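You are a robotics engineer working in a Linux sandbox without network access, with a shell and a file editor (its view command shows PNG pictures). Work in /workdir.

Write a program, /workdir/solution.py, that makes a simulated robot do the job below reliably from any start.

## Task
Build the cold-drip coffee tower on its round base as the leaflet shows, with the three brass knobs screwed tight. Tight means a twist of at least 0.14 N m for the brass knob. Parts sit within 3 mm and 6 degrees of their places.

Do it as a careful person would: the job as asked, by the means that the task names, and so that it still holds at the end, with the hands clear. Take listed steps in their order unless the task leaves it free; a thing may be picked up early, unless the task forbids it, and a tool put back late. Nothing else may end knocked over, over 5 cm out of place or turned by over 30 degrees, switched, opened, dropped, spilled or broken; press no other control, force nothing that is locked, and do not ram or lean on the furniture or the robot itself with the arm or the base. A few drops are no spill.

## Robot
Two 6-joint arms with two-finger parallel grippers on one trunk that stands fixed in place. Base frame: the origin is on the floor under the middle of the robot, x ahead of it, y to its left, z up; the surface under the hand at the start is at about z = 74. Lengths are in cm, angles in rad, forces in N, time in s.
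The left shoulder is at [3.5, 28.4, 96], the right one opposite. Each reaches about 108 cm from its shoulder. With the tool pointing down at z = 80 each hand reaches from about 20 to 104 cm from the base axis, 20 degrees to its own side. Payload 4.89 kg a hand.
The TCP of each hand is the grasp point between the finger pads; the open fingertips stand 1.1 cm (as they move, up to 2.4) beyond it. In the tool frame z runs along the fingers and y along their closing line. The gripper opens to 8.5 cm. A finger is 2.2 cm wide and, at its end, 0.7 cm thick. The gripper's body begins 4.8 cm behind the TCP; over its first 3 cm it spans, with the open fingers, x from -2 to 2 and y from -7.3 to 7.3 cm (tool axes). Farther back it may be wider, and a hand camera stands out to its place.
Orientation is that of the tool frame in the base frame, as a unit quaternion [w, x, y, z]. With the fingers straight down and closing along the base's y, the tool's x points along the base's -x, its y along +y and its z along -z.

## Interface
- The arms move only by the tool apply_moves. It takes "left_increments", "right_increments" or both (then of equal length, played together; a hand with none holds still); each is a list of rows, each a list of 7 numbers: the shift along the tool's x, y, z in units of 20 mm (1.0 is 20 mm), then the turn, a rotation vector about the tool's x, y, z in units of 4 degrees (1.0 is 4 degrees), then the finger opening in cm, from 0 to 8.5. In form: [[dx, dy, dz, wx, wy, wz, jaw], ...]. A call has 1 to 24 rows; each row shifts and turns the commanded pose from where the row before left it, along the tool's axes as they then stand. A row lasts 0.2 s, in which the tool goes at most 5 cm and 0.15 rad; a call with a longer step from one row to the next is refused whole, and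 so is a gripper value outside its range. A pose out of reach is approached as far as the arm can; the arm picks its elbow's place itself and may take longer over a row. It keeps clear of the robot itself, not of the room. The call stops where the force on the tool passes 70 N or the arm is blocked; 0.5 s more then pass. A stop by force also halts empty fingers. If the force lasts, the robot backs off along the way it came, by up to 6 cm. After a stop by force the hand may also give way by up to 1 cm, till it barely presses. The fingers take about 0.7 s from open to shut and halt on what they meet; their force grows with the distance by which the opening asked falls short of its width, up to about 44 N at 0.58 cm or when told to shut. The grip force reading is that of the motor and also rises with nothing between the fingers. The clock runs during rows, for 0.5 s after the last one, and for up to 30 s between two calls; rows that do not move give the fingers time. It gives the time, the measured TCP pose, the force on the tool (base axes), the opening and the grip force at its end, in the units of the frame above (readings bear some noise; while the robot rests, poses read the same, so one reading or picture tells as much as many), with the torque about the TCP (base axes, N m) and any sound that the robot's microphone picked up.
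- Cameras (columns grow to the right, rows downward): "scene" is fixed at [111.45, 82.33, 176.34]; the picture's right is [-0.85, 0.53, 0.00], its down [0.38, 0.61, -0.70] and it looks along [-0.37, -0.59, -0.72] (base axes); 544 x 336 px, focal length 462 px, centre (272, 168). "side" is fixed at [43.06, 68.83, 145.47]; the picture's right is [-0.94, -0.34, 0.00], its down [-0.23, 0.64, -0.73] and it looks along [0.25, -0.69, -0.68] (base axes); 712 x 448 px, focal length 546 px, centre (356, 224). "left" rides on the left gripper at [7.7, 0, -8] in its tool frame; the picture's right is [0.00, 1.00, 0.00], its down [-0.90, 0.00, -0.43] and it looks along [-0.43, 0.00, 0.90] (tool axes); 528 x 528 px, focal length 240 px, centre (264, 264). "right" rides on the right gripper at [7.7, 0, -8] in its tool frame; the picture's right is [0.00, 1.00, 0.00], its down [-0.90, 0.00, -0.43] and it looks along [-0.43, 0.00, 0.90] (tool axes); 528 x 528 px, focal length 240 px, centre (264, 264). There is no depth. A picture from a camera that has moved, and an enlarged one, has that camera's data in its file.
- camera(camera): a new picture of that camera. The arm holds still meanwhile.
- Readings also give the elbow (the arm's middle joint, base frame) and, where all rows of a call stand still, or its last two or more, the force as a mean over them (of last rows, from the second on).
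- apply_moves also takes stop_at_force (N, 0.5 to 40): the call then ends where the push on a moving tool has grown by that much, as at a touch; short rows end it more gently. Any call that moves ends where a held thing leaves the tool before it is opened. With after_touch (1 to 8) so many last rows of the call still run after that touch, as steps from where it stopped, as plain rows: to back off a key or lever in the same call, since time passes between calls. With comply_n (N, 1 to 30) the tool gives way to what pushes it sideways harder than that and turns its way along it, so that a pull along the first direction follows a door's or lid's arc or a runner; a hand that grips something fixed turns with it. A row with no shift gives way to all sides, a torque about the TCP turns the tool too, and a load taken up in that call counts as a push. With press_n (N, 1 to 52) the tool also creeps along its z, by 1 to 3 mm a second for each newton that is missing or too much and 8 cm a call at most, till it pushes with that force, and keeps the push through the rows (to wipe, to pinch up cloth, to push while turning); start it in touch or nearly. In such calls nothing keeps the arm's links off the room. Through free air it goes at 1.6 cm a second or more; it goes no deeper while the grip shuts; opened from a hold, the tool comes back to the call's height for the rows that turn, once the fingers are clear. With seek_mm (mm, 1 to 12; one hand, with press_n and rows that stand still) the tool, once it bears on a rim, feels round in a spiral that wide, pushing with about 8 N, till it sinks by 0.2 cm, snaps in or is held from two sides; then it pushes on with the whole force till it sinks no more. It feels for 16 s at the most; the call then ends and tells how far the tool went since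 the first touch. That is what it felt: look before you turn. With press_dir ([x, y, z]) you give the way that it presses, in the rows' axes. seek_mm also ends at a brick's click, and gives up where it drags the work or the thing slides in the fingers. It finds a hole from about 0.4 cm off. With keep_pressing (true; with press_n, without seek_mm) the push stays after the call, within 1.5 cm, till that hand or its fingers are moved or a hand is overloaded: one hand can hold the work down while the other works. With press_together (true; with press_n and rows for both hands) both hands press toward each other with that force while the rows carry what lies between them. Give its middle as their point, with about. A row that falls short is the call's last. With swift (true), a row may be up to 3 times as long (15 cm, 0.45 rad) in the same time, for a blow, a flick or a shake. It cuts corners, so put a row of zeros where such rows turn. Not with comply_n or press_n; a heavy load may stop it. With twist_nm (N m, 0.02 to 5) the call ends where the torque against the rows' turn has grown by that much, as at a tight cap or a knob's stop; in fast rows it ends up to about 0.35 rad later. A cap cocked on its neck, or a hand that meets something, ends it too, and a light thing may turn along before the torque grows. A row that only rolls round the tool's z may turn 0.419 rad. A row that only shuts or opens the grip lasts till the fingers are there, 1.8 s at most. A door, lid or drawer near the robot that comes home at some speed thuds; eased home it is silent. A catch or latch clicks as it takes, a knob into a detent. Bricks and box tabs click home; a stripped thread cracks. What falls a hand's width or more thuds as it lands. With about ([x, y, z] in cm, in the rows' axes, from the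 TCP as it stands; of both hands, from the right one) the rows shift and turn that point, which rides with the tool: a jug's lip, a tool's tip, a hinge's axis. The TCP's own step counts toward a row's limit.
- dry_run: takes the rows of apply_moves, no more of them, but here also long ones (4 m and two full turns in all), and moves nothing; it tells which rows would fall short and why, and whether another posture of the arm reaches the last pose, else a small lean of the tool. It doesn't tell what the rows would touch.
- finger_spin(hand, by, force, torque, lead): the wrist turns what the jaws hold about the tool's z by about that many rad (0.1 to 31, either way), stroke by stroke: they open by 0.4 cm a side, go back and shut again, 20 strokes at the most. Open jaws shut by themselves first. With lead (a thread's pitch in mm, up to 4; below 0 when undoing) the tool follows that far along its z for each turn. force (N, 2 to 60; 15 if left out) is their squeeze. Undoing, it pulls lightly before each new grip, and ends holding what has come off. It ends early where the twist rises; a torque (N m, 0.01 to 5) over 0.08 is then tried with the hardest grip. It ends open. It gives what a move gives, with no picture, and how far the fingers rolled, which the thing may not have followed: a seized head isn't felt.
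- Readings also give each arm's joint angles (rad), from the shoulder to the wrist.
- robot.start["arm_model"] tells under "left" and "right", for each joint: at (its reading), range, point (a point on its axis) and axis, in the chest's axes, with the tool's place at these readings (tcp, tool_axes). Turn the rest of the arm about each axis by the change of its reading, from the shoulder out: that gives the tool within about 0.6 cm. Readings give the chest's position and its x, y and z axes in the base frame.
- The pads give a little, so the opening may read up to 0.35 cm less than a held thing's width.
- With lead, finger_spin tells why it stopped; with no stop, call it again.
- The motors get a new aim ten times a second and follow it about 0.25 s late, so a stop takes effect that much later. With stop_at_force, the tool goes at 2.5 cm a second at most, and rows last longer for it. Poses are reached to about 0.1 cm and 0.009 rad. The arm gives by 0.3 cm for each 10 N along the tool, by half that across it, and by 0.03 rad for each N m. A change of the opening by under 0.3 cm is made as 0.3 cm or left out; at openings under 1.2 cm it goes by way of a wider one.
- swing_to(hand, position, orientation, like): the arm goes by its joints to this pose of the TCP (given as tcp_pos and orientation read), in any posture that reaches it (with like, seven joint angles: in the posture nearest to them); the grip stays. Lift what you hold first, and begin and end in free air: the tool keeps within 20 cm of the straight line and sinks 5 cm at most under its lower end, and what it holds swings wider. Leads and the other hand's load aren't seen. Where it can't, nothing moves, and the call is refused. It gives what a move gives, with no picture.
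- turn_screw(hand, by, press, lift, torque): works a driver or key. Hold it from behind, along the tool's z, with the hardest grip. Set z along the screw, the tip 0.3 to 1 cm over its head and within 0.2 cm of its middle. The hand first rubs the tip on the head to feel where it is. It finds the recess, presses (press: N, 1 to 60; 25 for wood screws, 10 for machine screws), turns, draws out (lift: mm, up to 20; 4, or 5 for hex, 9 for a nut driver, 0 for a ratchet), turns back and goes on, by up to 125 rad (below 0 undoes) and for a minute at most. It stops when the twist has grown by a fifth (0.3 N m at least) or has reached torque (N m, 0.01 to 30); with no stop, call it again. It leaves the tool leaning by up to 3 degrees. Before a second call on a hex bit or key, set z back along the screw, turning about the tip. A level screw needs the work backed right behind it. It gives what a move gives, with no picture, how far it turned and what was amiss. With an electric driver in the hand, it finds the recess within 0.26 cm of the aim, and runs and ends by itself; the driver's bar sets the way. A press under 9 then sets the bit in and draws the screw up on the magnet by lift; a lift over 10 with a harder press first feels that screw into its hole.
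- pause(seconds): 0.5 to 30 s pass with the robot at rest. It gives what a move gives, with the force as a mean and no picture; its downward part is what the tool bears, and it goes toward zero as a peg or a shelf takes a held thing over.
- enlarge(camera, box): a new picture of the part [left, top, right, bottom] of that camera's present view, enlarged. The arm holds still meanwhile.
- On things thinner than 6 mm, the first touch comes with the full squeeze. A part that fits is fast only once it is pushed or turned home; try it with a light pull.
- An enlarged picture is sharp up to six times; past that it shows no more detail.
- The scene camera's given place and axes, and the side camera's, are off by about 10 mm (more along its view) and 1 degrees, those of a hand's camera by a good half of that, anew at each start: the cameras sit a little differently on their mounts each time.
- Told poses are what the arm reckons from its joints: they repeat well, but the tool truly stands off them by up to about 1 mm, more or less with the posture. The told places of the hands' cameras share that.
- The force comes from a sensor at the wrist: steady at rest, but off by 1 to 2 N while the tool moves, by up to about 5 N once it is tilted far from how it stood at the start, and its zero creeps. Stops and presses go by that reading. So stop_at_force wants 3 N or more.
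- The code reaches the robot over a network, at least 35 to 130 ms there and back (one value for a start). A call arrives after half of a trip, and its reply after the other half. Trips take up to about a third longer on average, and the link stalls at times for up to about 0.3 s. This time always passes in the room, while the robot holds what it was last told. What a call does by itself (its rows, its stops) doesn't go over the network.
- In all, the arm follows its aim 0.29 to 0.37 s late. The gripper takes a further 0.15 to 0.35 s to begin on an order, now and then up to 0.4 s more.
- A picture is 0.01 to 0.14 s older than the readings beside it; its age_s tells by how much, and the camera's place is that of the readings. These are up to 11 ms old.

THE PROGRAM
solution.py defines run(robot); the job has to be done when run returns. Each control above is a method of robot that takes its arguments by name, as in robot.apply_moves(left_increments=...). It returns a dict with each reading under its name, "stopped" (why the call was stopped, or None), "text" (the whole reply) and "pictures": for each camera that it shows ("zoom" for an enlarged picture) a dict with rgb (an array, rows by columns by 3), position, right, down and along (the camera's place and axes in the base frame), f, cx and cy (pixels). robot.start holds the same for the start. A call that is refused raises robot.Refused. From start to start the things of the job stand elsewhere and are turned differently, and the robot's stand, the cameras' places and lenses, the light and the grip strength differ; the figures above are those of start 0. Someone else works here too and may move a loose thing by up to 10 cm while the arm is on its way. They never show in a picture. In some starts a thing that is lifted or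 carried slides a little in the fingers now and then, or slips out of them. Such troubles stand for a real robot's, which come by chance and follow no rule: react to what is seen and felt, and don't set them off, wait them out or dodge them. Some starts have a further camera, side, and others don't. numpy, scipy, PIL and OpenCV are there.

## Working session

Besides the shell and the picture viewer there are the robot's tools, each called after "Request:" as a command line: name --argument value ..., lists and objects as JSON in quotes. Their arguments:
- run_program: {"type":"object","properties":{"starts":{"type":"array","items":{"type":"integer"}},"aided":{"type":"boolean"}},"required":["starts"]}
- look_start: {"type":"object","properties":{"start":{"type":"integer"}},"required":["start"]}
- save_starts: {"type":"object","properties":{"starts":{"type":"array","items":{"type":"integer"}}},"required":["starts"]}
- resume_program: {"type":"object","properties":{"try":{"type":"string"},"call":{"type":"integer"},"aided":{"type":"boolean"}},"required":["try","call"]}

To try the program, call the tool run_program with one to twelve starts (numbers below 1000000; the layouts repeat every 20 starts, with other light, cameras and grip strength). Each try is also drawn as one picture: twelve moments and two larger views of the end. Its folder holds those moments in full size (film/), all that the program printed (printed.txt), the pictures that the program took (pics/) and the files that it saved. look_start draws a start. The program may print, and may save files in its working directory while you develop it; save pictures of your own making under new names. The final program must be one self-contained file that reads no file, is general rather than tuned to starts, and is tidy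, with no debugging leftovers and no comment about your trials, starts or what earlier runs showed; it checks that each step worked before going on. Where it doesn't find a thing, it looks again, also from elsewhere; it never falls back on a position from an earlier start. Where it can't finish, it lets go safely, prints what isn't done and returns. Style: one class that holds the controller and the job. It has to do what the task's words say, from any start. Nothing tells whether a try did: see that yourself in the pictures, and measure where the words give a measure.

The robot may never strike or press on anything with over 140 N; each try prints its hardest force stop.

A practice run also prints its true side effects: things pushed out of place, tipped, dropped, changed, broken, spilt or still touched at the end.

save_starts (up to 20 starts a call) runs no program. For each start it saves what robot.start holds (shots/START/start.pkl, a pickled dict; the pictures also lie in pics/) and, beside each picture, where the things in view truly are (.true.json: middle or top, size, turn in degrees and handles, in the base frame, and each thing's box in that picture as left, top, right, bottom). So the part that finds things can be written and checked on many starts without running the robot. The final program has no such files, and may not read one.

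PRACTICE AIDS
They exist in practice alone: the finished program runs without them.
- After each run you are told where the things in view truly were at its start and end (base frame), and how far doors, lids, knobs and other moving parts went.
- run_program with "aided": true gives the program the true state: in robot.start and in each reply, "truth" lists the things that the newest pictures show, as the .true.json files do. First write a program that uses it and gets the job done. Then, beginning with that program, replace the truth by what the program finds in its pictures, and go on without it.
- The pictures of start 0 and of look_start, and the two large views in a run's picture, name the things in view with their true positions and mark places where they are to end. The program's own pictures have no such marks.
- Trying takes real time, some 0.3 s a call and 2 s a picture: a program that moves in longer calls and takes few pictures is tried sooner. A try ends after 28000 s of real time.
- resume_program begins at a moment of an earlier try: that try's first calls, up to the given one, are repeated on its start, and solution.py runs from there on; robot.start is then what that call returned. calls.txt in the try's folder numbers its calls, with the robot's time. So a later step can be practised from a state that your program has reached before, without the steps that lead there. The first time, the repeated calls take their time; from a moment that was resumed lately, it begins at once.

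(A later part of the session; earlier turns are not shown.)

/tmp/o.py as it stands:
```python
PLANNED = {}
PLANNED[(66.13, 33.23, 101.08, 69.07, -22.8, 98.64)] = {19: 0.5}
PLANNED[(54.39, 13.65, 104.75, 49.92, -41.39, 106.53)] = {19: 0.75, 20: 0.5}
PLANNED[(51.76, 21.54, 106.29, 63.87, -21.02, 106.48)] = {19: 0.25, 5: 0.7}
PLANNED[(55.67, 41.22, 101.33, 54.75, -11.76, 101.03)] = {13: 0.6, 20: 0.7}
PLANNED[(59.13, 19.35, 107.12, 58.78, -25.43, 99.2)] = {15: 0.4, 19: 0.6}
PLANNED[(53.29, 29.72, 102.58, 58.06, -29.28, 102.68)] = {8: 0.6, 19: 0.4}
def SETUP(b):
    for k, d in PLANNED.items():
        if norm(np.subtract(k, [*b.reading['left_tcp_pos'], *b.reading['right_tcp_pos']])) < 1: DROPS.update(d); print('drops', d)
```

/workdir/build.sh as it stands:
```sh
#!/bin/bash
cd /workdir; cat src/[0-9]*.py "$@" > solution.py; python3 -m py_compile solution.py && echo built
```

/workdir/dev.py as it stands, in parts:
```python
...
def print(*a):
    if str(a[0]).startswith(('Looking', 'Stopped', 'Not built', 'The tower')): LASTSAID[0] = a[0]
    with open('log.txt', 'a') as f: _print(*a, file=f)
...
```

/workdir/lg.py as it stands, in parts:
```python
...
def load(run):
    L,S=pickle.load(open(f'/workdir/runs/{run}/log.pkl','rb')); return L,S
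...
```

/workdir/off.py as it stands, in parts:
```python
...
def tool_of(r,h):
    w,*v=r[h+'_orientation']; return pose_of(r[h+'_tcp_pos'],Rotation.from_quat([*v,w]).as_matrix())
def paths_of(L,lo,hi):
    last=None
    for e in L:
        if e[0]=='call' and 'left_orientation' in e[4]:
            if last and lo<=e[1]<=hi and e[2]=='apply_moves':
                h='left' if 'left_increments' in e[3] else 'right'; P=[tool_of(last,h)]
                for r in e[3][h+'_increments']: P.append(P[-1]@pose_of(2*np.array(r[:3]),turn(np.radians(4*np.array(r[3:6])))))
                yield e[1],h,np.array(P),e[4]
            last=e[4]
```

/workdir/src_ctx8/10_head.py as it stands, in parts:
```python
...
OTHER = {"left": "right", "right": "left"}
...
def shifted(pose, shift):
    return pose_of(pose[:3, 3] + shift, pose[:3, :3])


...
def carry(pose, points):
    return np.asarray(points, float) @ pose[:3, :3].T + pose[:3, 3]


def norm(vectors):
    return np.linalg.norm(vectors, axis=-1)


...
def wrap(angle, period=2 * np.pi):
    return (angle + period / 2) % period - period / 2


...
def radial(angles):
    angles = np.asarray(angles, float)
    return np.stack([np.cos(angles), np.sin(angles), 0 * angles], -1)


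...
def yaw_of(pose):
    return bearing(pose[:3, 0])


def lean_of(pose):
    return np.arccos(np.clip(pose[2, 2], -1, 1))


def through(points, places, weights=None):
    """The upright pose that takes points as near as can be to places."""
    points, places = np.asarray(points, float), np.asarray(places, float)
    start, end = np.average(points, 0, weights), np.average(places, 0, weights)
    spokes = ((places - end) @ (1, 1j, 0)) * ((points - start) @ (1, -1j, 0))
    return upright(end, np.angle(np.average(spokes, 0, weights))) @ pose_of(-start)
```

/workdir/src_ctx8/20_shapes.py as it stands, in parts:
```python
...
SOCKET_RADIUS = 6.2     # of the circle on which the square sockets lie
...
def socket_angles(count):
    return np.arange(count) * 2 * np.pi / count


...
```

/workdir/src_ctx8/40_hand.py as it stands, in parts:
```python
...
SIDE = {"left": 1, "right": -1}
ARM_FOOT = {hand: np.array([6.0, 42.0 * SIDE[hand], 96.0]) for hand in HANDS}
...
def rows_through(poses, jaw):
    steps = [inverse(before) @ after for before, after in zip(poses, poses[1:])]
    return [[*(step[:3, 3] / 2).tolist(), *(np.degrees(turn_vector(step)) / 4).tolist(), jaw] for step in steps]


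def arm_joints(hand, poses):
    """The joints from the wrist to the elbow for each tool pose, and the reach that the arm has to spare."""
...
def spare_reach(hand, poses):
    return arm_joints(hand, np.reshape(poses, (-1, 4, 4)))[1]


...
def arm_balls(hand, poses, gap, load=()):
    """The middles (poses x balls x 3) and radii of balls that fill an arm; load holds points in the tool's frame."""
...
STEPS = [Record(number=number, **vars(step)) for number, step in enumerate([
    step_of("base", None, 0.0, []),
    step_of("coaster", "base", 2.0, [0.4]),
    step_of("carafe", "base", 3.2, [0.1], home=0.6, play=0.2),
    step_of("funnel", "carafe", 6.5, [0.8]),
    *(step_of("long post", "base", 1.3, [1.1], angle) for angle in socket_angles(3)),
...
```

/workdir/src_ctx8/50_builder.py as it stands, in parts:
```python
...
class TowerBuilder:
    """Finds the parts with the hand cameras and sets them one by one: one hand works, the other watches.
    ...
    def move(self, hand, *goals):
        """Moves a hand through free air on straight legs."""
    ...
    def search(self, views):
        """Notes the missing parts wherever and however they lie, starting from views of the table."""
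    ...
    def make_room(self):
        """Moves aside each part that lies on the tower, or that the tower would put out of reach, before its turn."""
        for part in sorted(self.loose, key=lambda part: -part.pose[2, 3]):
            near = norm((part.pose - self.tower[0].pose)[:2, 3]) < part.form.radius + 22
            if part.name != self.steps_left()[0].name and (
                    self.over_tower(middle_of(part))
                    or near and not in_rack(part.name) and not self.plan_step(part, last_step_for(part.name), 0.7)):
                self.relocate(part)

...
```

View /workdir/v/a.png

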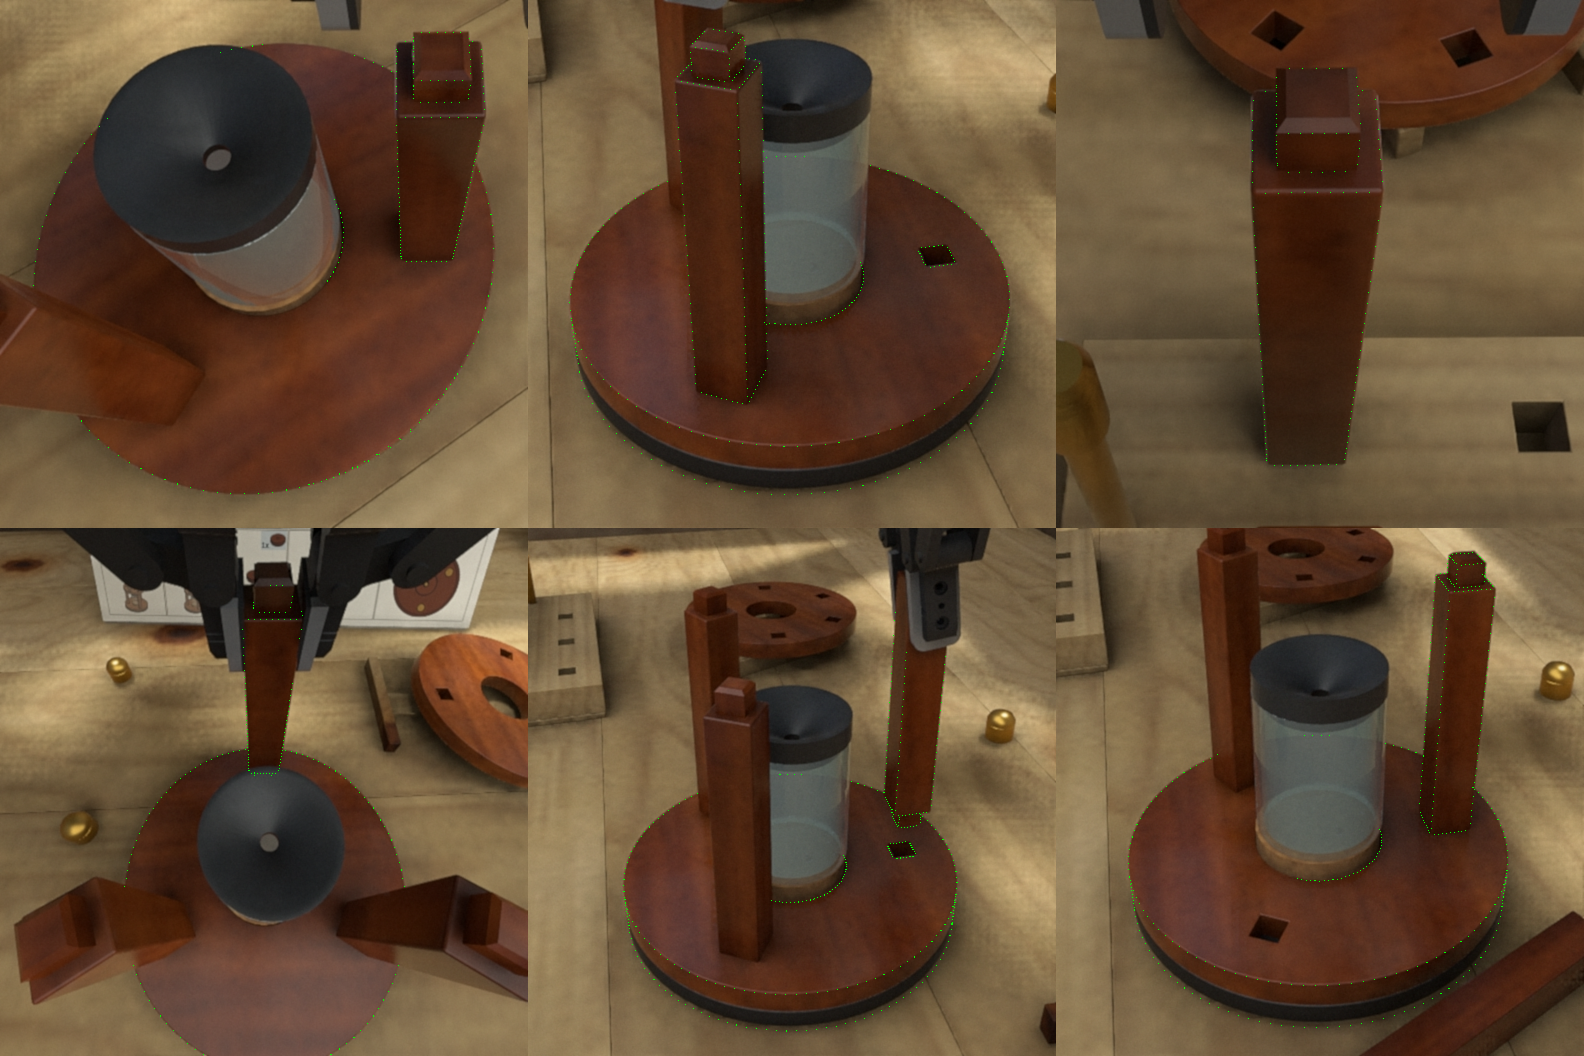

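```bash
cd /workdir && cat > t91.py <<'E'
from off import *
import sys,re
np.set_printoptions(precision=1,suppress=True,linewidth=200)
for d in sorted(glob.glob('runs/02[0-9]_start*')):
    run=d[5:]
    try: L,S=load(run)
    except Exception as e: continue
    mins=[]
    for e in L:
        if e[0]=='call' and e[2]=='apply_moves':
            r=e[4]; h='left' if 'left_increments' in e[3] else 'right'
            T=tool_of(r,h); O=tool_of(r,OTHER[h])
            m,ra=arm_balls(h,T,8.5); o=arm_balls(OTHER[h],O,8.5)
            dd=cdist(m[0],o[0][0])-o[1]-ra[:,None]; i=np.unravel_index(dd.argmin(),dd.shape)
            t=[l for l in r['text'].split('\n') if 'out of reach' in l]
            if t: print(run,e[1],h,len(e[3][h+'_increments']),re.sub(r'.*can: ','',t[0])[:95],'| gap %.1f'%dd.min(),tuple(map(int,i)),T[:3,3],'spare %.1f'%spare_reach(h,T)[0])
            else: mins.append(dd.min())
    if mins and min(mins)<12: print(run,'min free gaps',np.sort(mins)[:5])
    load.cache_clear()
E
python3 t91.py | cut -c1-220 | awk '{k=$1; c[k]++; if(c[k]<=5) print}' | head -70
```

```text
023_start301 min free gaps [3.  3.1 3.8 4.3 4.9]
023_start302 min free gaps [1.4 1.5 1.7 1.7 2. ]
023_start303 min free gaps [6.7 8.  8.  8.  8. ]
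023_start304 min free gaps [3.1 3.2 3.2 4.2 4.2]
023_start305 min free gaps [9.1 9.1 9.1 9.1 9.1]
023_start306 min free gaps [5.  5.1 5.1 5.1 5.1]
024_start307 min free gaps [8.4 8.5 8.5 8.5 8.6]
024_start308 55 right 18 row 1 (row 1: joint 3 at its end (1 is at the shoulder); short by 0.9 cm and 0.052 rad) | gap 22.1 (35, 8) [103.1 -23.7  90.7] spare 0.1
024_start308 min free gaps [5.8 5.8 5.8 6.  6. ]
024_start309 390 left 23 row 11 (row 11: joint 3 at its end (1 is at the shoulder); short by 2.9 cm and 0.087 rad) | gap 47.7 (38, 22) [96.2 49.6 92.6] spare -0.0
024_start309 401 right 11 row 1 (row 1: the arm would meet the other arm; short by 2.0 cm and 0.087 rad) | gap 16.2 (30, 24) [43.5 29.3 90.8] spare 12.3
024_start309 min free gaps [8.4 8.4 8.5 8.5 8.5]
024_start310 min free gaps [7.9 8.5 8.5 8.5 8.6]
024_start311 673 right 23 row 20 (row 20: joint 3 at its end (1 is at the shoulder); short by 0.6 cm and 0.017 rad) | gap 53.0 (22, 8) [ 83.7 -30.8  98.2] spare 0.1
024_start311 min free gaps [3.8 3.9 4.5 4.8 4.9]
024_start312 538 right 24 row 21 (row 21: joint 3 at its end (1 is at the shoulder); short by 1.9 cm and 0.052 rad) | gap 23.6 (38, 8) [ 93.6 -23.3  93.3] spare 0.1
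024_start312 539 right 8 row 1 (row 1: joint 3 at its end (1 is at the shoulder); short by 2.4 cm and 0.07 rad) | gap 23.5 (38, 8) [ 93.6 -23.2  93.2] spare 0.1
024_start312 573 right 23 row 22 (row 22: joint 3 at its end (1 is at the shoulder); short by 0.4 cm and 0.017 rad) | gap 53.9 (22, 8) [ 82.7 -35.7  97.7] spare 0.1
024_start312 min free gaps [6.  6.  6.1 6.1 6.1]
025_start313 min free gaps [4.8 5.9 6.  7.2 7.2]
025_start314 612 left 15 row 14 (row 14: joint 3 at its end (1 is at the shoulder); short by 0.2 cm and 0.07 rad) | gap 21.3 (11, 22) [ 71.2 -10.8 104.7] spare 0.0
025_start314 828 right 24 row 22 (row 22: joint 3 at its end (1 is at the shoulder); short by 1.0 cm and 0.052 rad) | gap 42.4 (38, 8) [103.3 -53.9  89.6] spare 0.0
025_start314 829 right 16 row 1 (row 1: joint 3 at its end (1 is at the shoulder); short by 1.6 cm and 0.087 rad) | gap 42.3 (38, 8) [103.3 -53.9  89.7] spare 0.0
025_start314 843 left 15 row 11 (row 11: joint 3 at its end (1 is at the shoulder); short by 1.4 cm and 0.052 rad) | gap 42.6 (8, 22) [ 80.1   5.5 107.8] spare 0.0
025_start314 850 left 11 row 6 (row 6: joint 3 at its end (1 is at the shoulder); short by 0.7 cm and 0.035 rad) | gap 43.1 (8, 22) [82.1  4.3 98.4] spare 0.1
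025_start315 708 left 7 row 5 (row 5: joint 3 at its end (1 is at the shoulder); short by 0.3 cm and 0.017 rad) | gap 46.1 (8, 22) [84.5 23.9 97.3] spare 0.2
025_start315 719 left 24 row 23 (row 23: joint 3 at its end (1 is at the shoulder); short by 1.2 cm and 0.035 rad) | gap 13.5 (41, 38) [ 46.  -30.6  85.2] spare -0.0
025_start315 720 left 3 row 1 (row 1: joint 3 at its end (1 is at the shoulder); short by 0.8 cm and 0.017 rad) | gap 13.5 (41, 38) [ 46.  -30.6  85.2] spare -0.0
025_start315 723 left 24 row 6 (row 6: the arm would meet the other arm; short by 1.3 cm and 0.0 rad) | gap 5.1 (41, 38) [ 43.3 -23.4 102. ] spare 4.8
025_start315 724 left 24 row 1 (row 1: the arm would meet the other arm; short by 2.6 cm and 0.122 rad) | gap 5.1 (41, 38) [ 43.3 -23.4 102. ] spare 4.8
025_start316 575 right 24 row 23 (row 23: joint 3 at its end (1 is at the shoulder); short by 1.0 cm and 0.052 rad) | gap 43.6 (22, 8) [85.1 -9.5 98.9] spare 0.0
025_start316 576 right 4 row 1 (row 1: joint 3 at its end (1 is at the shoulder); short by 0.6 cm and 0.035 rad) | gap 43.7 (22, 8) [85.1 -9.6 98.7] spare -0.0
025_start316 702 left 23 row 9 (row 9: joint 3 at its end (1 is at the shoulder); short by 1.1 cm and 0.035 rad) | gap 42.9 (38, 22) [97.6 48.5 94.3] spare -0.0
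025_start316 720 right 12 row 8 (row 8: joint 3 at its end (1 is at the shoulder); short by 0.3 cm and 0.017 rad) | gap 8.4 (10, 18) [53.7 28.6 97.4] spare -0.0
025_start316 724 right 24 row 23 (row 23: joint 3 at its end (1 is at the shoulder); short by 1.3 cm and 0.052 rad) | gap 44.2 (22, 8) [ 84.7 -10.2  97.8] spare 0.1
025_start317 463 right 24 row 6 (row 6: joint 3 at its end (1 is at the shoulder); short by 0.5 cm and 0.035 rad) | gap 20.2 (38, 8) [ 95.2 -17.6 106.1] spare -0.0
025_start317 534 right 24 row 6 (row 6: joint 3 at its end (1 is at the shoulder); short by 0.5 cm and 0.035 rad) | gap 20.3 (38, 8) [ 95.2 -17.7 106. ] spare 0.0
025_start317 683 right 24 row 6 (row 6: joint 3 at its end (1 is at the shoulder); short by 0.6 cm and 0.035 rad) | gap 20.2 (38, 8) [ 95.2 -17.6 105.9] spare 0.1
025_start317 745 right 24 row 6 (row 6: joint 3 at its end (1 is at the shoulder); short by 0.5 cm and 0.035 rad) | gap 20.3 (38, 8) [ 95.2 -17.6 105.9] spare 0.0
025_start317 814 right 24 row 6 (row 6: joint 3 at its end (1 is at the shoulder); short by 0.5 cm and 0.035 rad) | gap 20.2 (38, 8) [ 95.2 -17.6 105.9] spare 0.0
025_start318 min free gaps [5.3 5.4 5.5 7.4 7.8]
026_start400 533 left 12 row 11 (row 11: joint 3 at its end (1 is at the shoulder); short by 0.2 cm and 0.087 rad) | gap 11.7 (30, 22) [ 75.4  -8.6 104.7] spare 0.1
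026_start400 582 right 24 row 20 (row 20: joint 3 at its end (1 is at the shoulder); short by 1.3 cm and 0.035 rad) | gap 34.7 (38, 8) [ 97.1 -34.7  97.1] spare 0.0
026_start400 583 right 10 row 1 (row 1: joint 3 at its end (1 is at the shoulder); short by 2.7 cm and 0.087 rad) | gap 34.7 (38, 8) [ 97.1 -34.7  97.1] spare 0.1
026_start400 min free gaps [6.2 6.2 6.2 6.2 6.2]
026_start401 min free gaps [5.2 5.3 5.3 5.3 5.3]
026_start402 min free gaps [4.9 5.5 5.5 5.5 5.5]
026_start403 min free gaps [5.1 5.3 5.6 5.9 6.6]
026_start404 min free gaps [3.3 3.4 3.4 4.4 4.4]
026_start405 min free gaps [6.1 6.1 6.1 6.2 6.2]
027_start406 min free gaps [5.2 5.2 5.2 5.3 5.3]
027_start407 min free gaps [8.4 8.5 8.5 8.5 8.5]
027_start408 min free gaps [5.7 5.8 5.8 6.1 6.8]
027_start409 min free gaps [-0.1  2.8  2.9  2.9  2.9]
027_start410 min free gaps [6.8 6.8 6.8 6.8 6.9]
027_start411 min free gaps [3.9 4.  4.5 4.7 4.7]
027_start412 min free gaps [6.3 6.6 6.6 6.6 6.6]
027_start413 min free gaps [5.  5.1 5.1 5.1 5.1]
027_start414 556 left 17 row 1 (row 1: the arm would meet the other arm; short by 0.3 cm and 0.0 rad) | gap 8.5 (24, 38) [ 40.  -26.4 116.4] spare 13.0
027_start414 557 left 14 row 1 (row 1: the arm would meet the other arm; short by 0.4 cm and 0.0 rad) | gap 8.5 (24, 38) [ 40.  -26.4 116.1] spare 13.1
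027_start414 min free gaps [6.2 6.3 6.3 6.3 6.3]
027_start415 min free gaps [3.9 4.1 4.1 5.5 5.5]
027_start416 min free gaps [8.2 8.2 8.2 8.3 8.3]
027_start417 426 left 24 row 19 (row 19: the arm would meet the other arm; short by 1.4 cm and 0.052 rad) | gap 17.8 (41, 10) [ 42.3 -24.7  86.7] spare 14.8
027_start417 427 left 3 row 1 (row 1: the arm would meet the other arm; short by 0.7 cm and 0.017 rad) | gap 17.8 (41, 10) [ 42.3 -24.7  86.7] spare 14.9
027_start417 440 left 23 row 10 (row 10: joint 3 at its end (1 is at the shoulder); short by 1.4 cm and 0.052 rad) | gap 39.7 (38, 22) [97.3 27.5 93.3] spare 0.0
027_start417 484 left 24 row 19 (row 19: the arm would meet the other arm; short by 1.4 cm and 0.052 rad) | gap 17.8 (41, 10) [ 42.4 -24.8  86.7] spare 14.7
027_start417 485 left 3 row 1 (row 1: the arm would meet the other arm; short by 0.7 cm and 0.017 rad) | gap 17.8 (41, 10) [ 42.4 -24.8  86.7] spare 14.7
```

```bash
cd /workdir; cat > t92.py <<'E'
from off import *
import sys,re
np.set_printoptions(precision=1,suppress=True,linewidth=200)
def chain_(h,T):
    j=arm_joints(h,T[None])[0][0]
    return np.array([T[:3,3],*j,ARM_FOOT[h],[3.5,28.4*SIDE[h],96]])
names=['hand','w-link','w-off','fore','upper','shoulder']
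def segs(c): return [np.linspace(a,b,30) for a,b in zip(c,c[1:])]
free=[]
for d in sorted(glob.glob('runs/02[3-9]_start*')):
    run=d[5:]
    L,S=load(run); last=None
    for e in L:
        if e[0]=='call' and e[2]=='apply_moves':
            r=e[4]; h='left' if 'left_increments' in e[3] else 'right'
            T=tool_of(r,h); O=tool_of(r,OTHER[h])
            a,b=chain_(h,T),chain_(OTHER[h],O)
            D=np.array([[cdist(s,t).min() for t in segs(b)] for s in segs(a)])
            if 'would meet' in r['text']:
                if last is None or norm(last-T[:3,3])>1:
                    print(run,e[1],h,re.search('would meet[^;]*',r['text']).group(0),T[:3,3],'z',T[:3,2].round(2),'wrist',a[1],'elbow',a[4],r[h+'_elbow'],'other',O[:3,3],'\n',D.round().astype(int).tolist(), r[h+'_joint angles'])
                last=T[:3,3]
            else: free.append(np.minimum(D,D.T))
    load.cache_clear()
print(np.min(free,0))
E
python3 t92.py | cut -c1-260 | head -60
```

```text
024_start309 401 right would meet the other arm [43.5 29.3 90.8] z [ 0.7 -0.2 -0.6] wrist [ 25.9  35.3 106.3] elbow [ 19.6 -11.5 122.2] [19.0, -11.19, 122.2] other [ 62.5  28.8 107.1] 
 [[25, 30, 30, 29, 20, 23], [36, 30, 30, 29, 20, 21], [30, 32, 32, 35, 22, 21], [30, 32, 32, 38, 35, 33], [61, 60, 60, 58, 55, 50], [83, 88, 88, 83, 70, 57]] [1.15, 0.906, 0.0, 1.115, 2.131, 2.443, 1.424]
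025_start314 857 left would meet the other arm [ 45.3 -30.2 103. ] z [ 0.7  0.5 -0.5] wrist [ 27.8 -41.5 115.2] elbow [ 20.5   8.6 118. ] [19.91, 8.39, 117.99] other [ 62.1 -37.2 107.2] 
 [[19, 24, 24, 20, 20, 29], [32, 25, 25, 20, 19, 29], [29, 26, 26, 24, 19, 29], [29, 26, 26, 30, 32, 37], [63, 64, 64, 57, 53, 46], [89, 94, 94, 84, 70, 57]] [1.159, 1.026, 0.0, 0.548, 1.309, 2.588, 2.014]
025_start315 723 left would meet the other arm [ 43.3 -23.4 102. ] z [ 0.6  0.6 -0.5] wrist [ 28.4 -38.  114.3] elbow [ 20.3  11.  121.3] [19.72, 10.81, 121.3] other [ 67.  -22.4  98.6] 
 [[23, 21, 21, 17, 17, 29], [37, 28, 26, 17, 16, 29], [28, 19, 19, 18, 17, 31], [28, 19, 19, 21, 29, 40], [60, 54, 54, 55, 54, 50], [81, 82, 82, 83, 70, 57]] [1.136, 0.932, 0.0, 0.693, 1.108, 2.519, 2.197]
025_start316 876 right would meet the robot's body [56.1 23.3 99.2] z [ 0.8 -0.3 -0.5] wrist [ 37.   30.7 112. ] elbow [ 23.4 -15.  123.8] [22.81, -14.62, 123.79] other [ 66.9  33.3 107.2] 
 [[17, 26, 26, 29, 30, 36], [29, 26, 26, 29, 30, 32], [30, 35, 35, 36, 31, 32], [30, 36, 36, 44, 44, 43], [67, 67, 67, 62, 60, 55], [89, 94, 94, 85, 70, 57]] [0.997, 0.857, 0.0, 1.101, 2.264, 2.548, 1.211]
027_start414 556 left would meet the other arm [ 40.  -26.4 116.4] z [ 0.5 -0.2 -0.9] wrist [ 28.2 -22.5 137.1] elbow [ 15.4  25.9 134.2] [14.8, 25.6, 134.2] other [ 61.8 -38.   98.7] 
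 [[27, 21, 21, 26, 27, 42], [43, 34, 34, 26, 27, 44], [48, 40, 40, 32, 32, 44], [48, 41, 41, 42, 43, 53], [86, 79, 79, 70, 70, 65], [88, 90, 90, 84, 70, 57]] [1.042, 0.454, 0.0, 1.147, 2.021, 1.918, 0.965]
027_start417 426 left would meet the other arm [ 42.3 -24.7  86.7] z [ 0.7  0.4 -0.6] wrist [ 24.5 -33.6 100.4] elbow [ 19.4  11.3 122.1] [18.78, 10.99, 122.11] other [ 62.2 -24.1 107.2] 
 [[29, 34, 34, 33, 20, 20], [39, 34, 34, 33, 20, 18], [30, 34, 34, 38, 23, 18], [30, 34, 34, 40, 35, 31], [57, 57, 57, 57, 55, 50], [80, 85, 85, 83, 70, 57]] [1.157, 0.909, 0.0, 1.227, 2.07, 2.534, 1.653]
027_start417 627 left would meet the robot's body [ 28.6  47.3 101.5] z [ 0.2 -0.1 -1. ] wrist [ 24.6  49.4 125.3] elbow [ -9.3  11.6 121.5] [-8.51, 11.08, 121.4] other [ 62.1 -24.1 107.2] 
 [[79, 89, 89, 94, 92, 80], [79, 83, 83, 85, 84, 77], [79, 83, 83, 85, 84, 77], [81, 76, 76, 60, 57, 49], [81, 76, 76, 60, 57, 49], [79, 85, 85, 83, 70, 57]] [-1.112, -0.93, 0.0, 2.4, 1.464, 1.381, -1.593]
027_start417 631 left would meet the robot's body [ 29.5  46.  101.5] z [ 0.2 -0.  -1. ] wrist [ 25.4  47.1 125.3] elbow [-12.9  13.7 121.5] [-12.2, 13.12, 121.28] other [ 62.1 -24.1 107.2] 
 [[77, 87, 87, 92, 91, 79], [78, 81, 81, 83, 82, 75], [78, 81, 81, 83, 82, 75], [85, 80, 80, 63, 60, 52], [84, 80, 80, 63, 60, 52], [79, 85, 85, 83, 70, 57]] [-0.988, -0.932, 0.0, 2.416, 1.541, 1.403, -1.25]
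027_start417 645 left would meet the other arm [ 42.3 -24.7  86.8] z [ 0.7  0.4 -0.6] wrist [ 24.5 -33.4 100.7] elbow [ 19.4  11.4 122.3] [18.81, 11.11, 122.29] other [ 62.1 -24.1 107.2] 
 [[28, 34, 34, 33, 20, 20], [39, 34, 34, 33, 20, 18], [30, 34, 34, 38, 23, 18], [30, 34, 34, 40, 35, 31], [58, 57, 57, 57, 55, 50], [79, 85, 85, 83, 70, 57]] [1.157, 0.904, 0.0, 1.232, 2.079, 2.532, 1.641]
[[ 8.9 10.5 12.3 14.7 17.4 23.3]
 [10.5 15.8 15.8 14.7 16.7 20.7]
 [12.3 15.8 18.8 18.8 17.4 20.7]
 [14.7 14.7 18.8 21.5 29.7 31.9]
 [17.4 16.7 17.4 29.7 48.2 37.8]
 [23.3 20.7 20.7 31.9 37.8 56.8]]
```

```bash
cd /workdir && cat > t93.py <<'E'
from off import *
L,S=load('027_start414')
P={n:p for n,h,p,r in paths_of(L,554,557)}
r=[e[4] for e in L if e[0]=='call' and e[1]==554][0]
path=np.vstack([P[555],P[556][1:]])
open('/tmp/o.py','w').write('''
PATH=np.array(%r); RIGHT=np.array(%r)
def run(robot):
    b=TowerBuilder(robot)
    b.move('right',shifted(RIGHT,0*Z)); b.move('left',shifted(PATH[0],30*Z))
    import time
    for idx in (np.linspace(8,len(PATH)-1,24).astype(int), [len(PATH)-1], [10,12]):
        t=time.time(); r=robot.dry_run(left_increments=rows_through([b.aim['left'],*PATH[idx]],8.5)); print(r['text'], list(r), time.time()-t)
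    r=robot.dry_run(left_increments=rows_through([b.aim['left'],shifted(b.aim['left'],60*X)],8.5)); print(r['text'])
'''%(path.round(6).tolist(),tool_of(r,'right').round(6).tolist()))
E
python3 t93.py && ./build.sh /tmp/o.py
```

```text
built
```

Request:
run_program --starts '[414]'

```text
start 414: the program ran to its end; ended at 8 s after 6 calls; force stops 0; side effects: none; picture: runs/028_start414/film.png
truly, at the start (base frame, cm): tower base middle [67.9, -16.2, 75.2], turned -94.0 degrees; long post middle [56.8, 22.1, 83.2], turned -90.0 degrees; long post middle [56.8, 16.1, 83.2], turned -90.0 degrees; long post middle [56.8, 10.1, 83.2], turned -90.0 degrees; short post middle [50.8, 22.1, 82.4], turned -90.0 degrees; short post middle [50.8, 16.1, 82.4], turned -90.0 degrees; short post middle [50.8, 10.1, 82.4], turned -90.0 degrees; middle shelf middle [75.3, 19.0, 76.3], turned -68.0 degrees; top shelf middle [79.8, -38.7, 75.9], turned -1.0 degrees; cork coaster middle [85.5, -18.1, 74.6], turned -169.0 degrees; drip carafe middle [58.3, -30.8, 77.6], turned 125.0 degrees; funnel lid middle [52.0, -19.8, 74.9], turned 155.0 degrees; brew cylinder middle [70.2, -57.6, 78.3], turned 78.0 degrees; coffee basket middle [49.2, -28.0, 77.3], turned -86.0 degrees; shower disk middle [49.5, -42.7, 74.8], turned -127.0 degrees; water flask middle [62.9, -44.0, 79.0], turned -100.0 degrees
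truly, at the end (base frame, cm): tower base middle [67.9, -16.2, 75.2], turned -94.0 degrees; long post middle [56.8, 22.1, 83.2], turned -90.0 degrees; long post middle [56.8, 16.1, 83.2], turned -90.0 degrees; long post middle [56.8, 10.1, 83.2], turned -90.0 degrees; short post middle [50.8, 22.1, 82.4], turned -90.0 degrees; short post middle [50.8, 16.1, 82.4], turned -90.0 degrees; short post middle [50.8, 10.1, 82.4], turned -90.0 degrees; middle shelf middle [75.3, 19.0, 76.3], turned -68.0 degrees; top shelf middle [79.8, -38.7, 75.9], turned -1.0 degrees; cork coaster middle [85.5, -18.1, 74.6], turned -169.0 degrees; drip carafe middle [58.3, -30.8, 77.6], turned 125.0 degrees; funnel lid middle [52.0, -19.8, 74.9], turned 155.0 degrees; brew cylinder middle [70.2, -57.6, 78.3], turned 78.0 degrees; coffee basket middle [49.2, -28.0, 77.3], turned -86.0 degrees; shower disk middle [49.5, -42.7, 74.8], turned -127.0 degrees; water flask middle [62.9, -44.0, 79.0], turned -100.0 degrees
left hand would fall short: row 13, 14, 15, 16, 17, 18, 19, 20, 21, 22, 23, 24 (row 13: the arm would meet the other arm; short by 0.4 cm and 0.0 rad; another posture of the arm reaches the last pose) ['stopped', 'text', 'left hand would fall short', 'pictures'] 0.8188364505767822
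every row is in reach ['stopped', 'text', 'every row is in reach', 'pictures'] 0.14627504348754883
every row is in reach ['stopped', 'text', 'every row is in reach', 'pictures'] 0.12532687187194824
left hand would fall short: row 1 (row 1: joint 3 at its end (1 is at the shoulder); short by 38.7 cm and 0.0 rad; no clear posture reaches the last pose from here)
```

```bash
cd /workdir && cat > t94.py <<'E'
from off import *
import sys
np.set_printoptions(precision=1,suppress=True,linewidth=200)
# seat from see_posts, from each measure, versus the shelf's pose in the last measure after it has entered
for d in sorted(glob.glob('runs/02[67]_start*')):
    run=d[5:]; L,S=load(run)
    F=[e for e in L if e[0]=='fit']
    for shelf,post,step in (('middle shelf','long post',STEPS[7]),('top shelf','short post',STEPS[14])):
        idx=[i for i,e in enumerate(F) if e[2]==post and len(e[1])==1 and e[6]==((0.3,0.2,0.15,0.1),)]
        if len(idx)<3: continue
        seat=lambda ps: through(SOCKET_RADIUS*radial(socket_angles(3)),[carry(p,step.seat*Z) for p in ps])
        res=lambda ps: max(norm(carry(seat(ps),SOCKET_RADIUS*radial(socket_angles(3)))[:,:2]-np.array([carry(p,step.seat*Z) for p in ps])[:,:2]))
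        i0=idx[-3]; pre=[F[i][3] for i in idx[-3:]]; s0=[F[i][4][0] for i in idx[-3:]]
        ms=[]
        for i in range(i0+3,len(F)-3):
            e=F[i]
            if e[2]==shelf and len(e[1])==2 and e[5] is not None and e[5][1]==0.06 and F[i+1][2]==post: ms.append((e[4][0],[F[i+k][4][0] for k in (1,2,3)]))
        if not ms: continue
        fin=ms[-1][0]
        def err(ps):
            s=seat(ps); return '%s %4.1f r%.1f'%((s-fin)[:2,3]*10,np.degrees(wrap(yaw_of(s)-yaw_of(fin),np.pi/3)),10*res(ps))
        print(run[-3:],shelf[:3],len(ms),'h%.1f'%(fin-seat(s0))[2,3],'insp',err(pre),'| see',err(s0),'| m0',err(ms[0][1]),'| m1',err(ms[min(1,len(ms)-1)][1]),'| last',err(ms[-1][1]))
    load.cache_clear()
E
python3 t94.py
```

```text
400 mid 3 h0.5 insp [-0.2 -1.1]  0.2 r0.3 | see [-0.  -1.9]  0.1 r0.5 | m0 [-0.3 -0.4]  0.3 r0.6 | m1 [-0.3 -0.2]  0.4 r0.7 | last [-0.1  0. ]  0.5 r0.9
400 top 5 h0.3 insp [-0.3 -0.1] -0.0 r0.3 | see [-0.6  0.9]  0.0 r0.2 | m0 [-0.6  0.2] -0.2 r0.6 | m1 [-0.5  0.4] -0.2 r0.6 | last [ 0.4 -0. ] -0.4 r2.1
401 mid 3 h0.4 insp [ 0.5 -0.1] -0.2 r0.5 | see [-0.3 -0.3] -0.5 r0.3 | m0 [-0.4 -0.2] -0.4 r0.2 | m1 [-0.1 -0.2] -0.2 r0.4 | last [-0.5 -0.2]  0.0 r0.7
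401 top 12 h0.3 insp [ 0.3 -0.2] -0.3 r0.7 | see [-0.7  0.3] -0.1 r0.5 | m0 [-0.4  0.1] -0.2 r0.5 | m1 [-0.3  0.1] -0.3 r0.4 | last [-0.2  0.3] -0.1 r0.4
402 mid 3 h0.5 insp [ 0.5 -0.5]  0.0 r0.3 | see [-0.1 -1.3] -0.3 r0.4 | m0 [ 0.4 -0.3] -0.2 r0.4 | m1 [ 0.4 -0.2] -0.1 r0.7 | last [0.5 0.2] -0.1 r0.7
402 top 5 h0.3 insp [-0.2  0.6]  0.1 r0.5 | see [-0.   0.5]  0.2 r0.7 | m0 [0.2 0.3] -0.0 r0.7 | m1 [ 0.3 -0.2]  0.1 r0.7 | last [ 0.  -0.3] -0.1 r0.9
403 mid 3 h0.5 insp [-1.4  0. ] -0.3 r0.5 | see [-0.4 -1.2] -0.2 r0.6 | m0 [-0.7  0.2] -0.2 r0.6 | m1 [-0.5  0.3]  0.1 r1.0 | last [-0.2  0.7]  0.3 r1.2
403 top 5 h0.3 insp [-0.5 -0. ] -0.1 r0.7 | see [-0.7  0.2] -0.1 r0.4 | m0 [-0.8  0.4]  0.2 r0.4 | m1 [-0.6  0.4]  0.2 r0.3 | last [-0.3  0.2]  0.2 r0.5
404 mid 3 h0.6 insp [-0.3 -1.5] -0.3 r0.2 | see [-0.4 -1.7] -0.5 r0.6 | m0 [-0.5 -0.1] -0.4 r0.6 | m1 [-0.6  0.1] -0.2 r0.8 | last [0.2 0.2]  0.1 r1.2
404 top 5 h0.3 insp [-0.2 -1. ] -0.6 r0.2 | see [-1.  -0.1] -0.5 r0.0 | m0 [-0.9 -0.4] -0.4 r0.3 | m1 [-0.8 -0.4] -0.5 r0.2 | last [-0.3 -0.2] -0.5 r0.7
405 mid 3 h0.4 insp [ 0.8 -1. ]  0.4 r0.9 | see [ 0.7 -0.7]  0.3 r0.2 | m0 [0.5 0.1]  0.4 r0.5 | m1 [0.4 0.5]  0.4 r0.8 | last [0.3 0.4]  0.2 r0.9
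405 top 5 h0.2 insp [0.5 0.2]  0.2 r1.0 | see [ 0.2 -0.2]  0.2 r0.3 | m0 [-0.  -0.1]  0.1 r0.6 | m1 [ 0.2 -0.1]  0.1 r0.6 | last [-0.1 -0.3]  0.1 r1.0
406 mid 3 h0.5 insp [ 0.3 -0.4] -0.2 r0.7 | see [ 0.5 -1.7] -0.3 r0.4 | m0 [ 0.2 -0.5] -0.1 r1.3 | m1 [ 0.4 -0.4]  0.1 r1.4 | last [0.2 0.2]  0.3 r1.8
406 top 5 h0.4 insp [0.1 0.4]  0.1 r0.3 | see [0.7 0.1]  0.0 r0.6 | m0 [0.3 0.1] -0.1 r0.7 | m1 [ 0.5 -0.2] -0.0 r0.6 | last [ 0.6 -0.2] -0.1 r0.4
407 mid 3 h0.5 insp [-0.4  0.3] -0.3 r0.6 | see [ 1.  -0.7] -0.2 r1.4 | m0 [ 0.2 -0.3] -0.1 r0.8 | m1 [ 0.2 -0.5] -0.0 r0.9 | last [0.2 0.3]  0.0 r1.1
407 top 5 h0.3 insp [-0.   0.2]  0.0 r0.6 | see [0.3 0.8] -0.2 r0.4 | m0 [0.4 0.4]  0.3 r0.8 | m1 [0.4 0.4]  0.4 r0.7 | last [-0.6  0.1] -0.7 r1.6
408 mid 3 h0.6 insp [-0.8 -1.3] -0.3 r0.4 | see [-0.4 -2.4] -0.2 r0.5 | m0 [-0.8 -0.9] -0.2 r0.7 | m1 [-0.2 -0.5] -0.1 r0.9 | last [-0.1 -0.1] -0.1 r0.9
408 top 5 h0.3 insp [ 0.6 -0.3]  0.2 r0.3 | see [ 0.1 -0.2] -0.1 r0.5 | m0 [ 0.2 -0.3] -0.1 r0.5 | m1 [ 0.1 -0.3] -0.3 r0.5 | last [-0.  -0.1] -0.3 r0.6
409 mid 3 h0.5 insp [-0.3  0.3] -0.1 r0.5 | see [-0.7 -0.6] -0.2 r0.5 | m0 [-0.6  0.1] -0.0 r0.7 | m1 [-0.5  0.4]  0.0 r0.9 | last [0.  0.5]  0.1 r1.2
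409 top 37 h1.4 insp [-2.4  1.6]  1.9 r0.7 | see [-3.1  1.9]  1.5 r0.5 | m0 [-2.7  1.6]  1.6 r0.5 | m1 [-2.9  1.6]  1.6 r1.0 | last [-1.3 -0.3]  0.1 r1.7
410 mid 3 h0.5 insp [ 0.6 -0.5] -0.3 r0.5 | see [ 0.5 -0.8] -0.2 r0.1 | m0 [ 0.2 -0.2] -0.2 r0.2 | m1 [ 0.3 -0.1] -0.0 r0.5 | last [0.3 0. ]  0.1 r0.6
410 top 5 h0.2 insp [0.9 0.1]  0.2 r0.4 | see [0.5 0.6]  0.4 r0.5 | m0 [0.4 0.5]  0.4 r0.4 | m1 [0.8 0.3]  0.2 r0.4 | last [ 0.2 -0.1] -0.4 r1.3
412 mid 3 h0.5 insp [ 0.8 -1.6]  0.1 r0.4 | see [ 0.6 -0.4]  0.2 r0.2 | m0 [ 0.1 -0.2]  0.2 r0.6 | m1 [ 0.2 -0.2]  0.2 r0.6 | last [ 0.1 -0.3]  0.2 r0.6
412 top 5 h0.3 insp [-0.5  0.4]  0.6 r0.5 | see [0.1 0.2]  0.5 r0.5 | m0 [ 0.  -0.2]  0.4 r0.7 | m1 [-0.1 -0.1]  0.3 r0.7 | last [-0. -0.]  0.0 r0.6
413 mid 3 h0.5 insp [ 0.1 -0.6] -0.3 r0.7 | see [ 0.1 -0.9] -0.2 r0.3 | m0 [-0.   0.1] -0.3 r0.8 | m1 [-0.   0.3] -0.2 r1.3 | last [0.1 0.2] -0.2 r1.4
413 top 5 h0.4 insp [ 0.3 -0.2]  0.4 r0.5 | see [-0.2 -0.3]  0.3 r0.7 | m0 [-0.1 -0.4]  0.4 r0.7 | m1 [-0.3 -0.4]  0.3 r0.8 | last [-0.5 -0.3] -0.0 r0.7
414 mid 3 h0.5 insp [-1.5 -1.6] -0.5 r0.5 | see [-0.2 -2.4] -0.3 r0.4 | m0 [-0.4 -1.1] -0.2 r1.0 | m1 [-0.1 -0.7] -0.1 r1.2 | last [-0.1 -0.5] -0.0 r1.3
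415 mid 3 h0.4 insp [ 0.6 -0.9]  0.1 r0.2 | see [-0.7 -0.4]  0.1 r0.6 | m0 [-0.8 -0.3] -0.0 r0.4 | m1 [-0.5 -0.1]  0.1 r0.8 | last [-0.2 -0.3]  0.5 r1.4
415 top 5 h0.4 insp [-0.4  0.7]  0.2 r0.2 | see [-0.6  1. ]  0.0 r0.4 | m0 [-0.5  0.6]  0.1 r0.5 | m1 [-0.6  0.4]  0.2 r0.3 | last [-0.2  0.4] -0.4 r0.3
416 mid 3 h0.5 insp [ 1.9 -1. ] -0.1 r0.3 | see [ 0.2 -1.6] -0.1 r0.5 | m0 [ 0.6 -0.7] -0.0 r0.6 | m1 [ 0.2 -0.7]  0.1 r0.8 | last [ 0.4 -0.7]  0.2 r0.7
416 top 5 h0.4 insp [ 0.5 -0.9]  0.2 r0.3 | see [-0.1  0.5]  0.4 r0.5 | m0 [-0.1  0.6]  0.5 r0.3 | m1 [-0.1  0.5]  0.5 r0.4 | last [-0.3  0.5]  0.3 r0.7
417 mid 3 h0.5 insp [1.1 0.4] -0.3 r0.4 | see [ 0.  -0.2] -0.0 r0.1 | m0 [-0.2 -0.1] -0.0 r1.1 | m1 [0.4 0.5] -0.0 r0.9 | last [0.2 0.8] -0.0 r1.0
```

```bash
cd /workdir && cat > t95.py <<'E'
from off import *
import sys
np.set_printoptions(precision=1,suppress=True,linewidth=200)
for run in sys.argv[1:]:
    L,S=load(run)
    F=[e for e in L if e[0]=='fit']
    shelf,post,step='top shelf','short post',STEPS[14]
    idx=[i for i,e in enumerate(F) if e[2]==post and len(e[1])==1 and e[6]==((0.3,0.2,0.15,0.1),)]
    seat=lambda ps: through(SOCKET_RADIUS*radial(socket_angles(3)),[carry(p,step.seat*Z) for p in ps])
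    i0=idx[-3]; s0=[F[i][4][0] for i in idx[-3:]]; S0=seat(s0)
    print(run,[ (p[:3,3].round(1)) for p in s0], [np.degrees(wrap(yaw_of(p)-yaw_of(S0)-a,np.pi/2)).round(1) for p,a in zip(s0,socket_angles(3))])
    k=0
    for i in range(i0+3,len(F)-3):
        e=F[i]
        if e[2]==shelf and len(e[1])==2 and e[5] is not None and e[5][1]==0.06 and F[i+1][2]==post:
            ps=[F[i+k][4][0] for k in (1,2,3)]; P=e[4][0]; k+=1
            if k<24: print(e[1][0]['n'],'shelf',(P-S0)[:3,3]*10,'%.1f'%np.degrees(wrap(yaw_of(P)-yaw_of(S0),np.pi/3)),'lean %.1f'%np.degrees(lean_of(P)),'posts',*[(p-q)[:2,3]*10 for p,q in zip(ps,s0)])
E
python3 t95.py 027_start409 026_start401; grep -a -A60 "== top shelf" runs/027_start409/log.txt | grep -a "#\|over seat" | cut -c1-140
```

```text
027_start409 [array([71.5, 12.8, 89.3]), array([62.1,  7.8, 89.3]), array([71.1,  2.1, 89.3])] [np.float64(-0.6), np.float64(-0.6), np.float64(-0.0)]
485 shelf [ 0.8 -1.7 46. ] 0.1 lean 0.5 posts [ 0.9 -0. ] [-0.  -0.6] [ 0.4 -0.3]
488 shelf [ 0.3 -0.2 32. ] 0.1 lean 0.3 posts [ 0.8 -0.3] [-0.2 -0.9] [-0.1  0.1]
495 shelf [ 0.4  0.4 14.4] 0.2 lean 0.3 posts [ 1.2 -1. ] [ 0.2 -1.2] [ 0.2 -0. ]
497 shelf [ 0.4  0.4 14.4] 0.3 lean 0.3 posts [ 1.6 -1.6] [ 0.3 -1.3] [ 0.2 -0. ]
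504 shelf [ 2.  -1.   6.9] -0.1 lean 5.4 posts [ 2.  -1.9] [ 1.1 -1.3] [-0.  -0.4]
507 shelf [ 1.9 -1.2 14.4] -0.0 lean 5.3 posts [ 2.2 -2.9] [ 1.  -1.2] [ 0.3 -0.7]
510 shelf [ 0.5 -1.2 15.4] -0.8 lean 0.4 posts [ 2.3 -3.2] [ 0.2 -1.3] [ 0.8 -1. ]
515 shelf [ 1.6 -2.2 10.8] -0.8 lean 0.5 posts [ 2.3 -3.5] [ 0.1 -1.4] [ 0.7 -1.1]
518 shelf [ 1.3 -2.8 15. ] -0.8 lean 0.4 posts [ 2.4 -3.8] [ 0.1 -1. ] [ 0.7 -1. ]
522 shelf [ 2.1 -2.  10.7] -0.8 lean 0.6 posts [ 2.7 -3.7] [ 0.4 -1.2] [ 0.7 -1. ]
525 shelf [ 1.9 -1.6 14. ] -0.8 lean 0.6 posts [ 2.4 -4. ] [ 0.  -1.1] [ 0.9 -1.2]
529 shelf [ 1.9 -0.4 10.7] -0.8 lean 0.2 posts [ 3.  -3.3] [ 0.4 -0.3] [ 1.1 -0.9]
532 shelf [ 1.5 -1.5 14.2] -0.8 lean 0.0 posts [ 3. -4.] [ 0.4 -0.9] [ 1.  -1.1]
537 shelf [ 1.2 -1.4 10.1] -1.3 lean 1.0 posts [ 3.1 -4. ] [ 0.4 -0.1] [ 0.9 -1.3]
540 shelf [ 0.9 -2.  14.8] -1.3 lean 0.9 posts [ 3.  -4.1] [ 0.3 -0.7] [ 0.9 -1.1]
546 shelf [ 0.9 -2.4 10.7] -0.8 lean 0.4 posts [ 2.8 -4.3] [ 0.2 -1.3] [ 0.9 -1.1]
549 shelf [ 1.  -1.8 14.3] -0.7 lean 0.2 posts [ 3.1 -4.4] [ 0.3 -0.9] [ 1.4 -1.3]
556 shelf [ 2.  -3.3 11. ] -1.2 lean 0.1 posts [ 3.4 -4.7] [ 0.2 -0.8] [ 1.5 -1.7]
559 shelf [ 2.1 -2.9 14.3] -1.2 lean 0.5 posts [ 3.4 -4.4] [ 0.4 -0.7] [ 1.3 -1.2]
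566 shelf [ 1.9 -2.  10.8] -1.2 lean 0.6 posts [ 3.3 -4.4] [ 0.5 -0.6] [ 1.4 -1. ]
569 shelf [ 1.7 -1.6 14.1] -1.3 lean 0.3 posts [ 3.  -4.3] [ 0.3 -0.6] [ 1.5 -1.3]
573 shelf [ 2.1 -0.7 10.3] -1.1 lean 0.7 posts [ 3.1 -4.8] [0.5 0.2] [ 1.3 -1.6]
576 shelf [ 2.1 -0.6 14. ] -1.2 lean 0.2 posts [ 2.9 -4.6] [ 0.  -0.4] [ 1.4 -1.4]
026_start401 [array([60.3, -0.6, 89.3]), array([68.1, -7.8, 89.3]), array([70.5,  2.7, 89.3])] [np.float64(0.6), np.float64(-0.0), np.float64(-0.6)]
438 shelf [ 1.1 -1.9 42.3] -0.8 lean 0.3 posts [0.  0.2] [ 0.4 -0.5] [ 0.5 -0.3]
441 shelf [ 0.6 -1.1 31.7] -0.4 lean 0.1 posts [0.1 0.3] [ 0.4 -0.5] [ 0.6 -0.4]
447 shelf [ 0.9 -0.8 18.6] -0.3 lean 0.2 posts [0.2 0.1] [ 0.9 -0.4] [ 0.9 -0.8]
449 shelf [ 0.9 -0.8 18.6] -0.3 lean 0.2 posts [0.2 0.2] [-0.2 -0.7] [ 1.  -0.9]
455 shelf [ 0.8 -0.3  8.4] -0.8 lean 2.6 posts [0.1 0.2] [ 0.5 -1.3] [ 0.9 -1. ]
458 shelf [ 1.1 -0.3 15.5] -0.8 lean 2.6 posts [0.2 0.3] [ 0.7 -1.3] [ 1.1 -1.1]
461 shelf [ 0.4 -0.6 16.3] -0.4 lean 0.4 posts [0.1 0.3] [ 0.6 -1.3] [ 1.  -1.1]
468 shelf [ 1.7 -0.7 10.2] -0.5 lean 1.1 posts [ 1.  -0.3] [ 1.2 -1.4] [ 1.5 -1.5]
471 shelf [ 1.3 -0.9 15.4] -0.4 lean 0.5 posts [0.1 0.1] [ 2.2 -1.1] [ 1.1 -1.3]
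478 shelf [ 2.6 -0.3 10.9] 0.1 lean 0.1 posts [0.3 0.1] [ 0.9 -1.3] [ 1.3 -1.1]
481 shelf [ 2.3 -0.4 15.6] 0.1 lean 0.6 posts [ 0.2 -0.2] [ 2.1 -0.7] [ 1.2 -1.2]
488 shelf [ 0.7 -0.3  3. ] 0.1 lean 0.6 posts [ 0.2 -0.1] [0.6 0.2] [ 0.8 -0.1]
== top shelf #474 t797 cpu114 right grade 17.3 pick [ 84.5 -15.8  78. ] lean [1. 1.] yaw 11 goal [68.3  7.5 99.9] axis [0. 0. 1.] lean [0. 0
      over seat 1.50 
   #503 apply_ {'stop_at_force': 5.0} z102.66 F[-0.5, -0.2, 0.7] gap5.85 stopped in row 15  
      over seat 0.78 CAUGHT top shelf
   #514 apply_ {'stop_at_force': 5.0} z102.99 F[-0.3, -0.3, 0.0] gap5.85 stopped in row 8 ( 
      over seat 1.18 CAUGHT top shelf
   #521 apply_ {'stop_at_force': 5.0} z102.97 F[0.2, -0.1, 0.3] gap5.85 stopped in row 9 ( 
      over seat 1.18 CAUGHT top shelf
   #528 apply_ {'stop_at_force': 5.0} z103.00 F[-0.2, -0.6, 1.3] gap5.85 stopped in row 8 ( 
      over seat 1.20 CAUGHT top shelf
   #536 apply_ {'stop_at_force': 5.0} z102.94 F[0.0, -0.3, -0.4] gap5.85 stopped in row 9 ( 
      over seat 1.13 CAUGHT top shelf
   #545 apply_ {'stop_at_force': 5.0} z102.96 F[0.3, -0.4, -0.8] gap5.85 stopped in row 8 ( 
```

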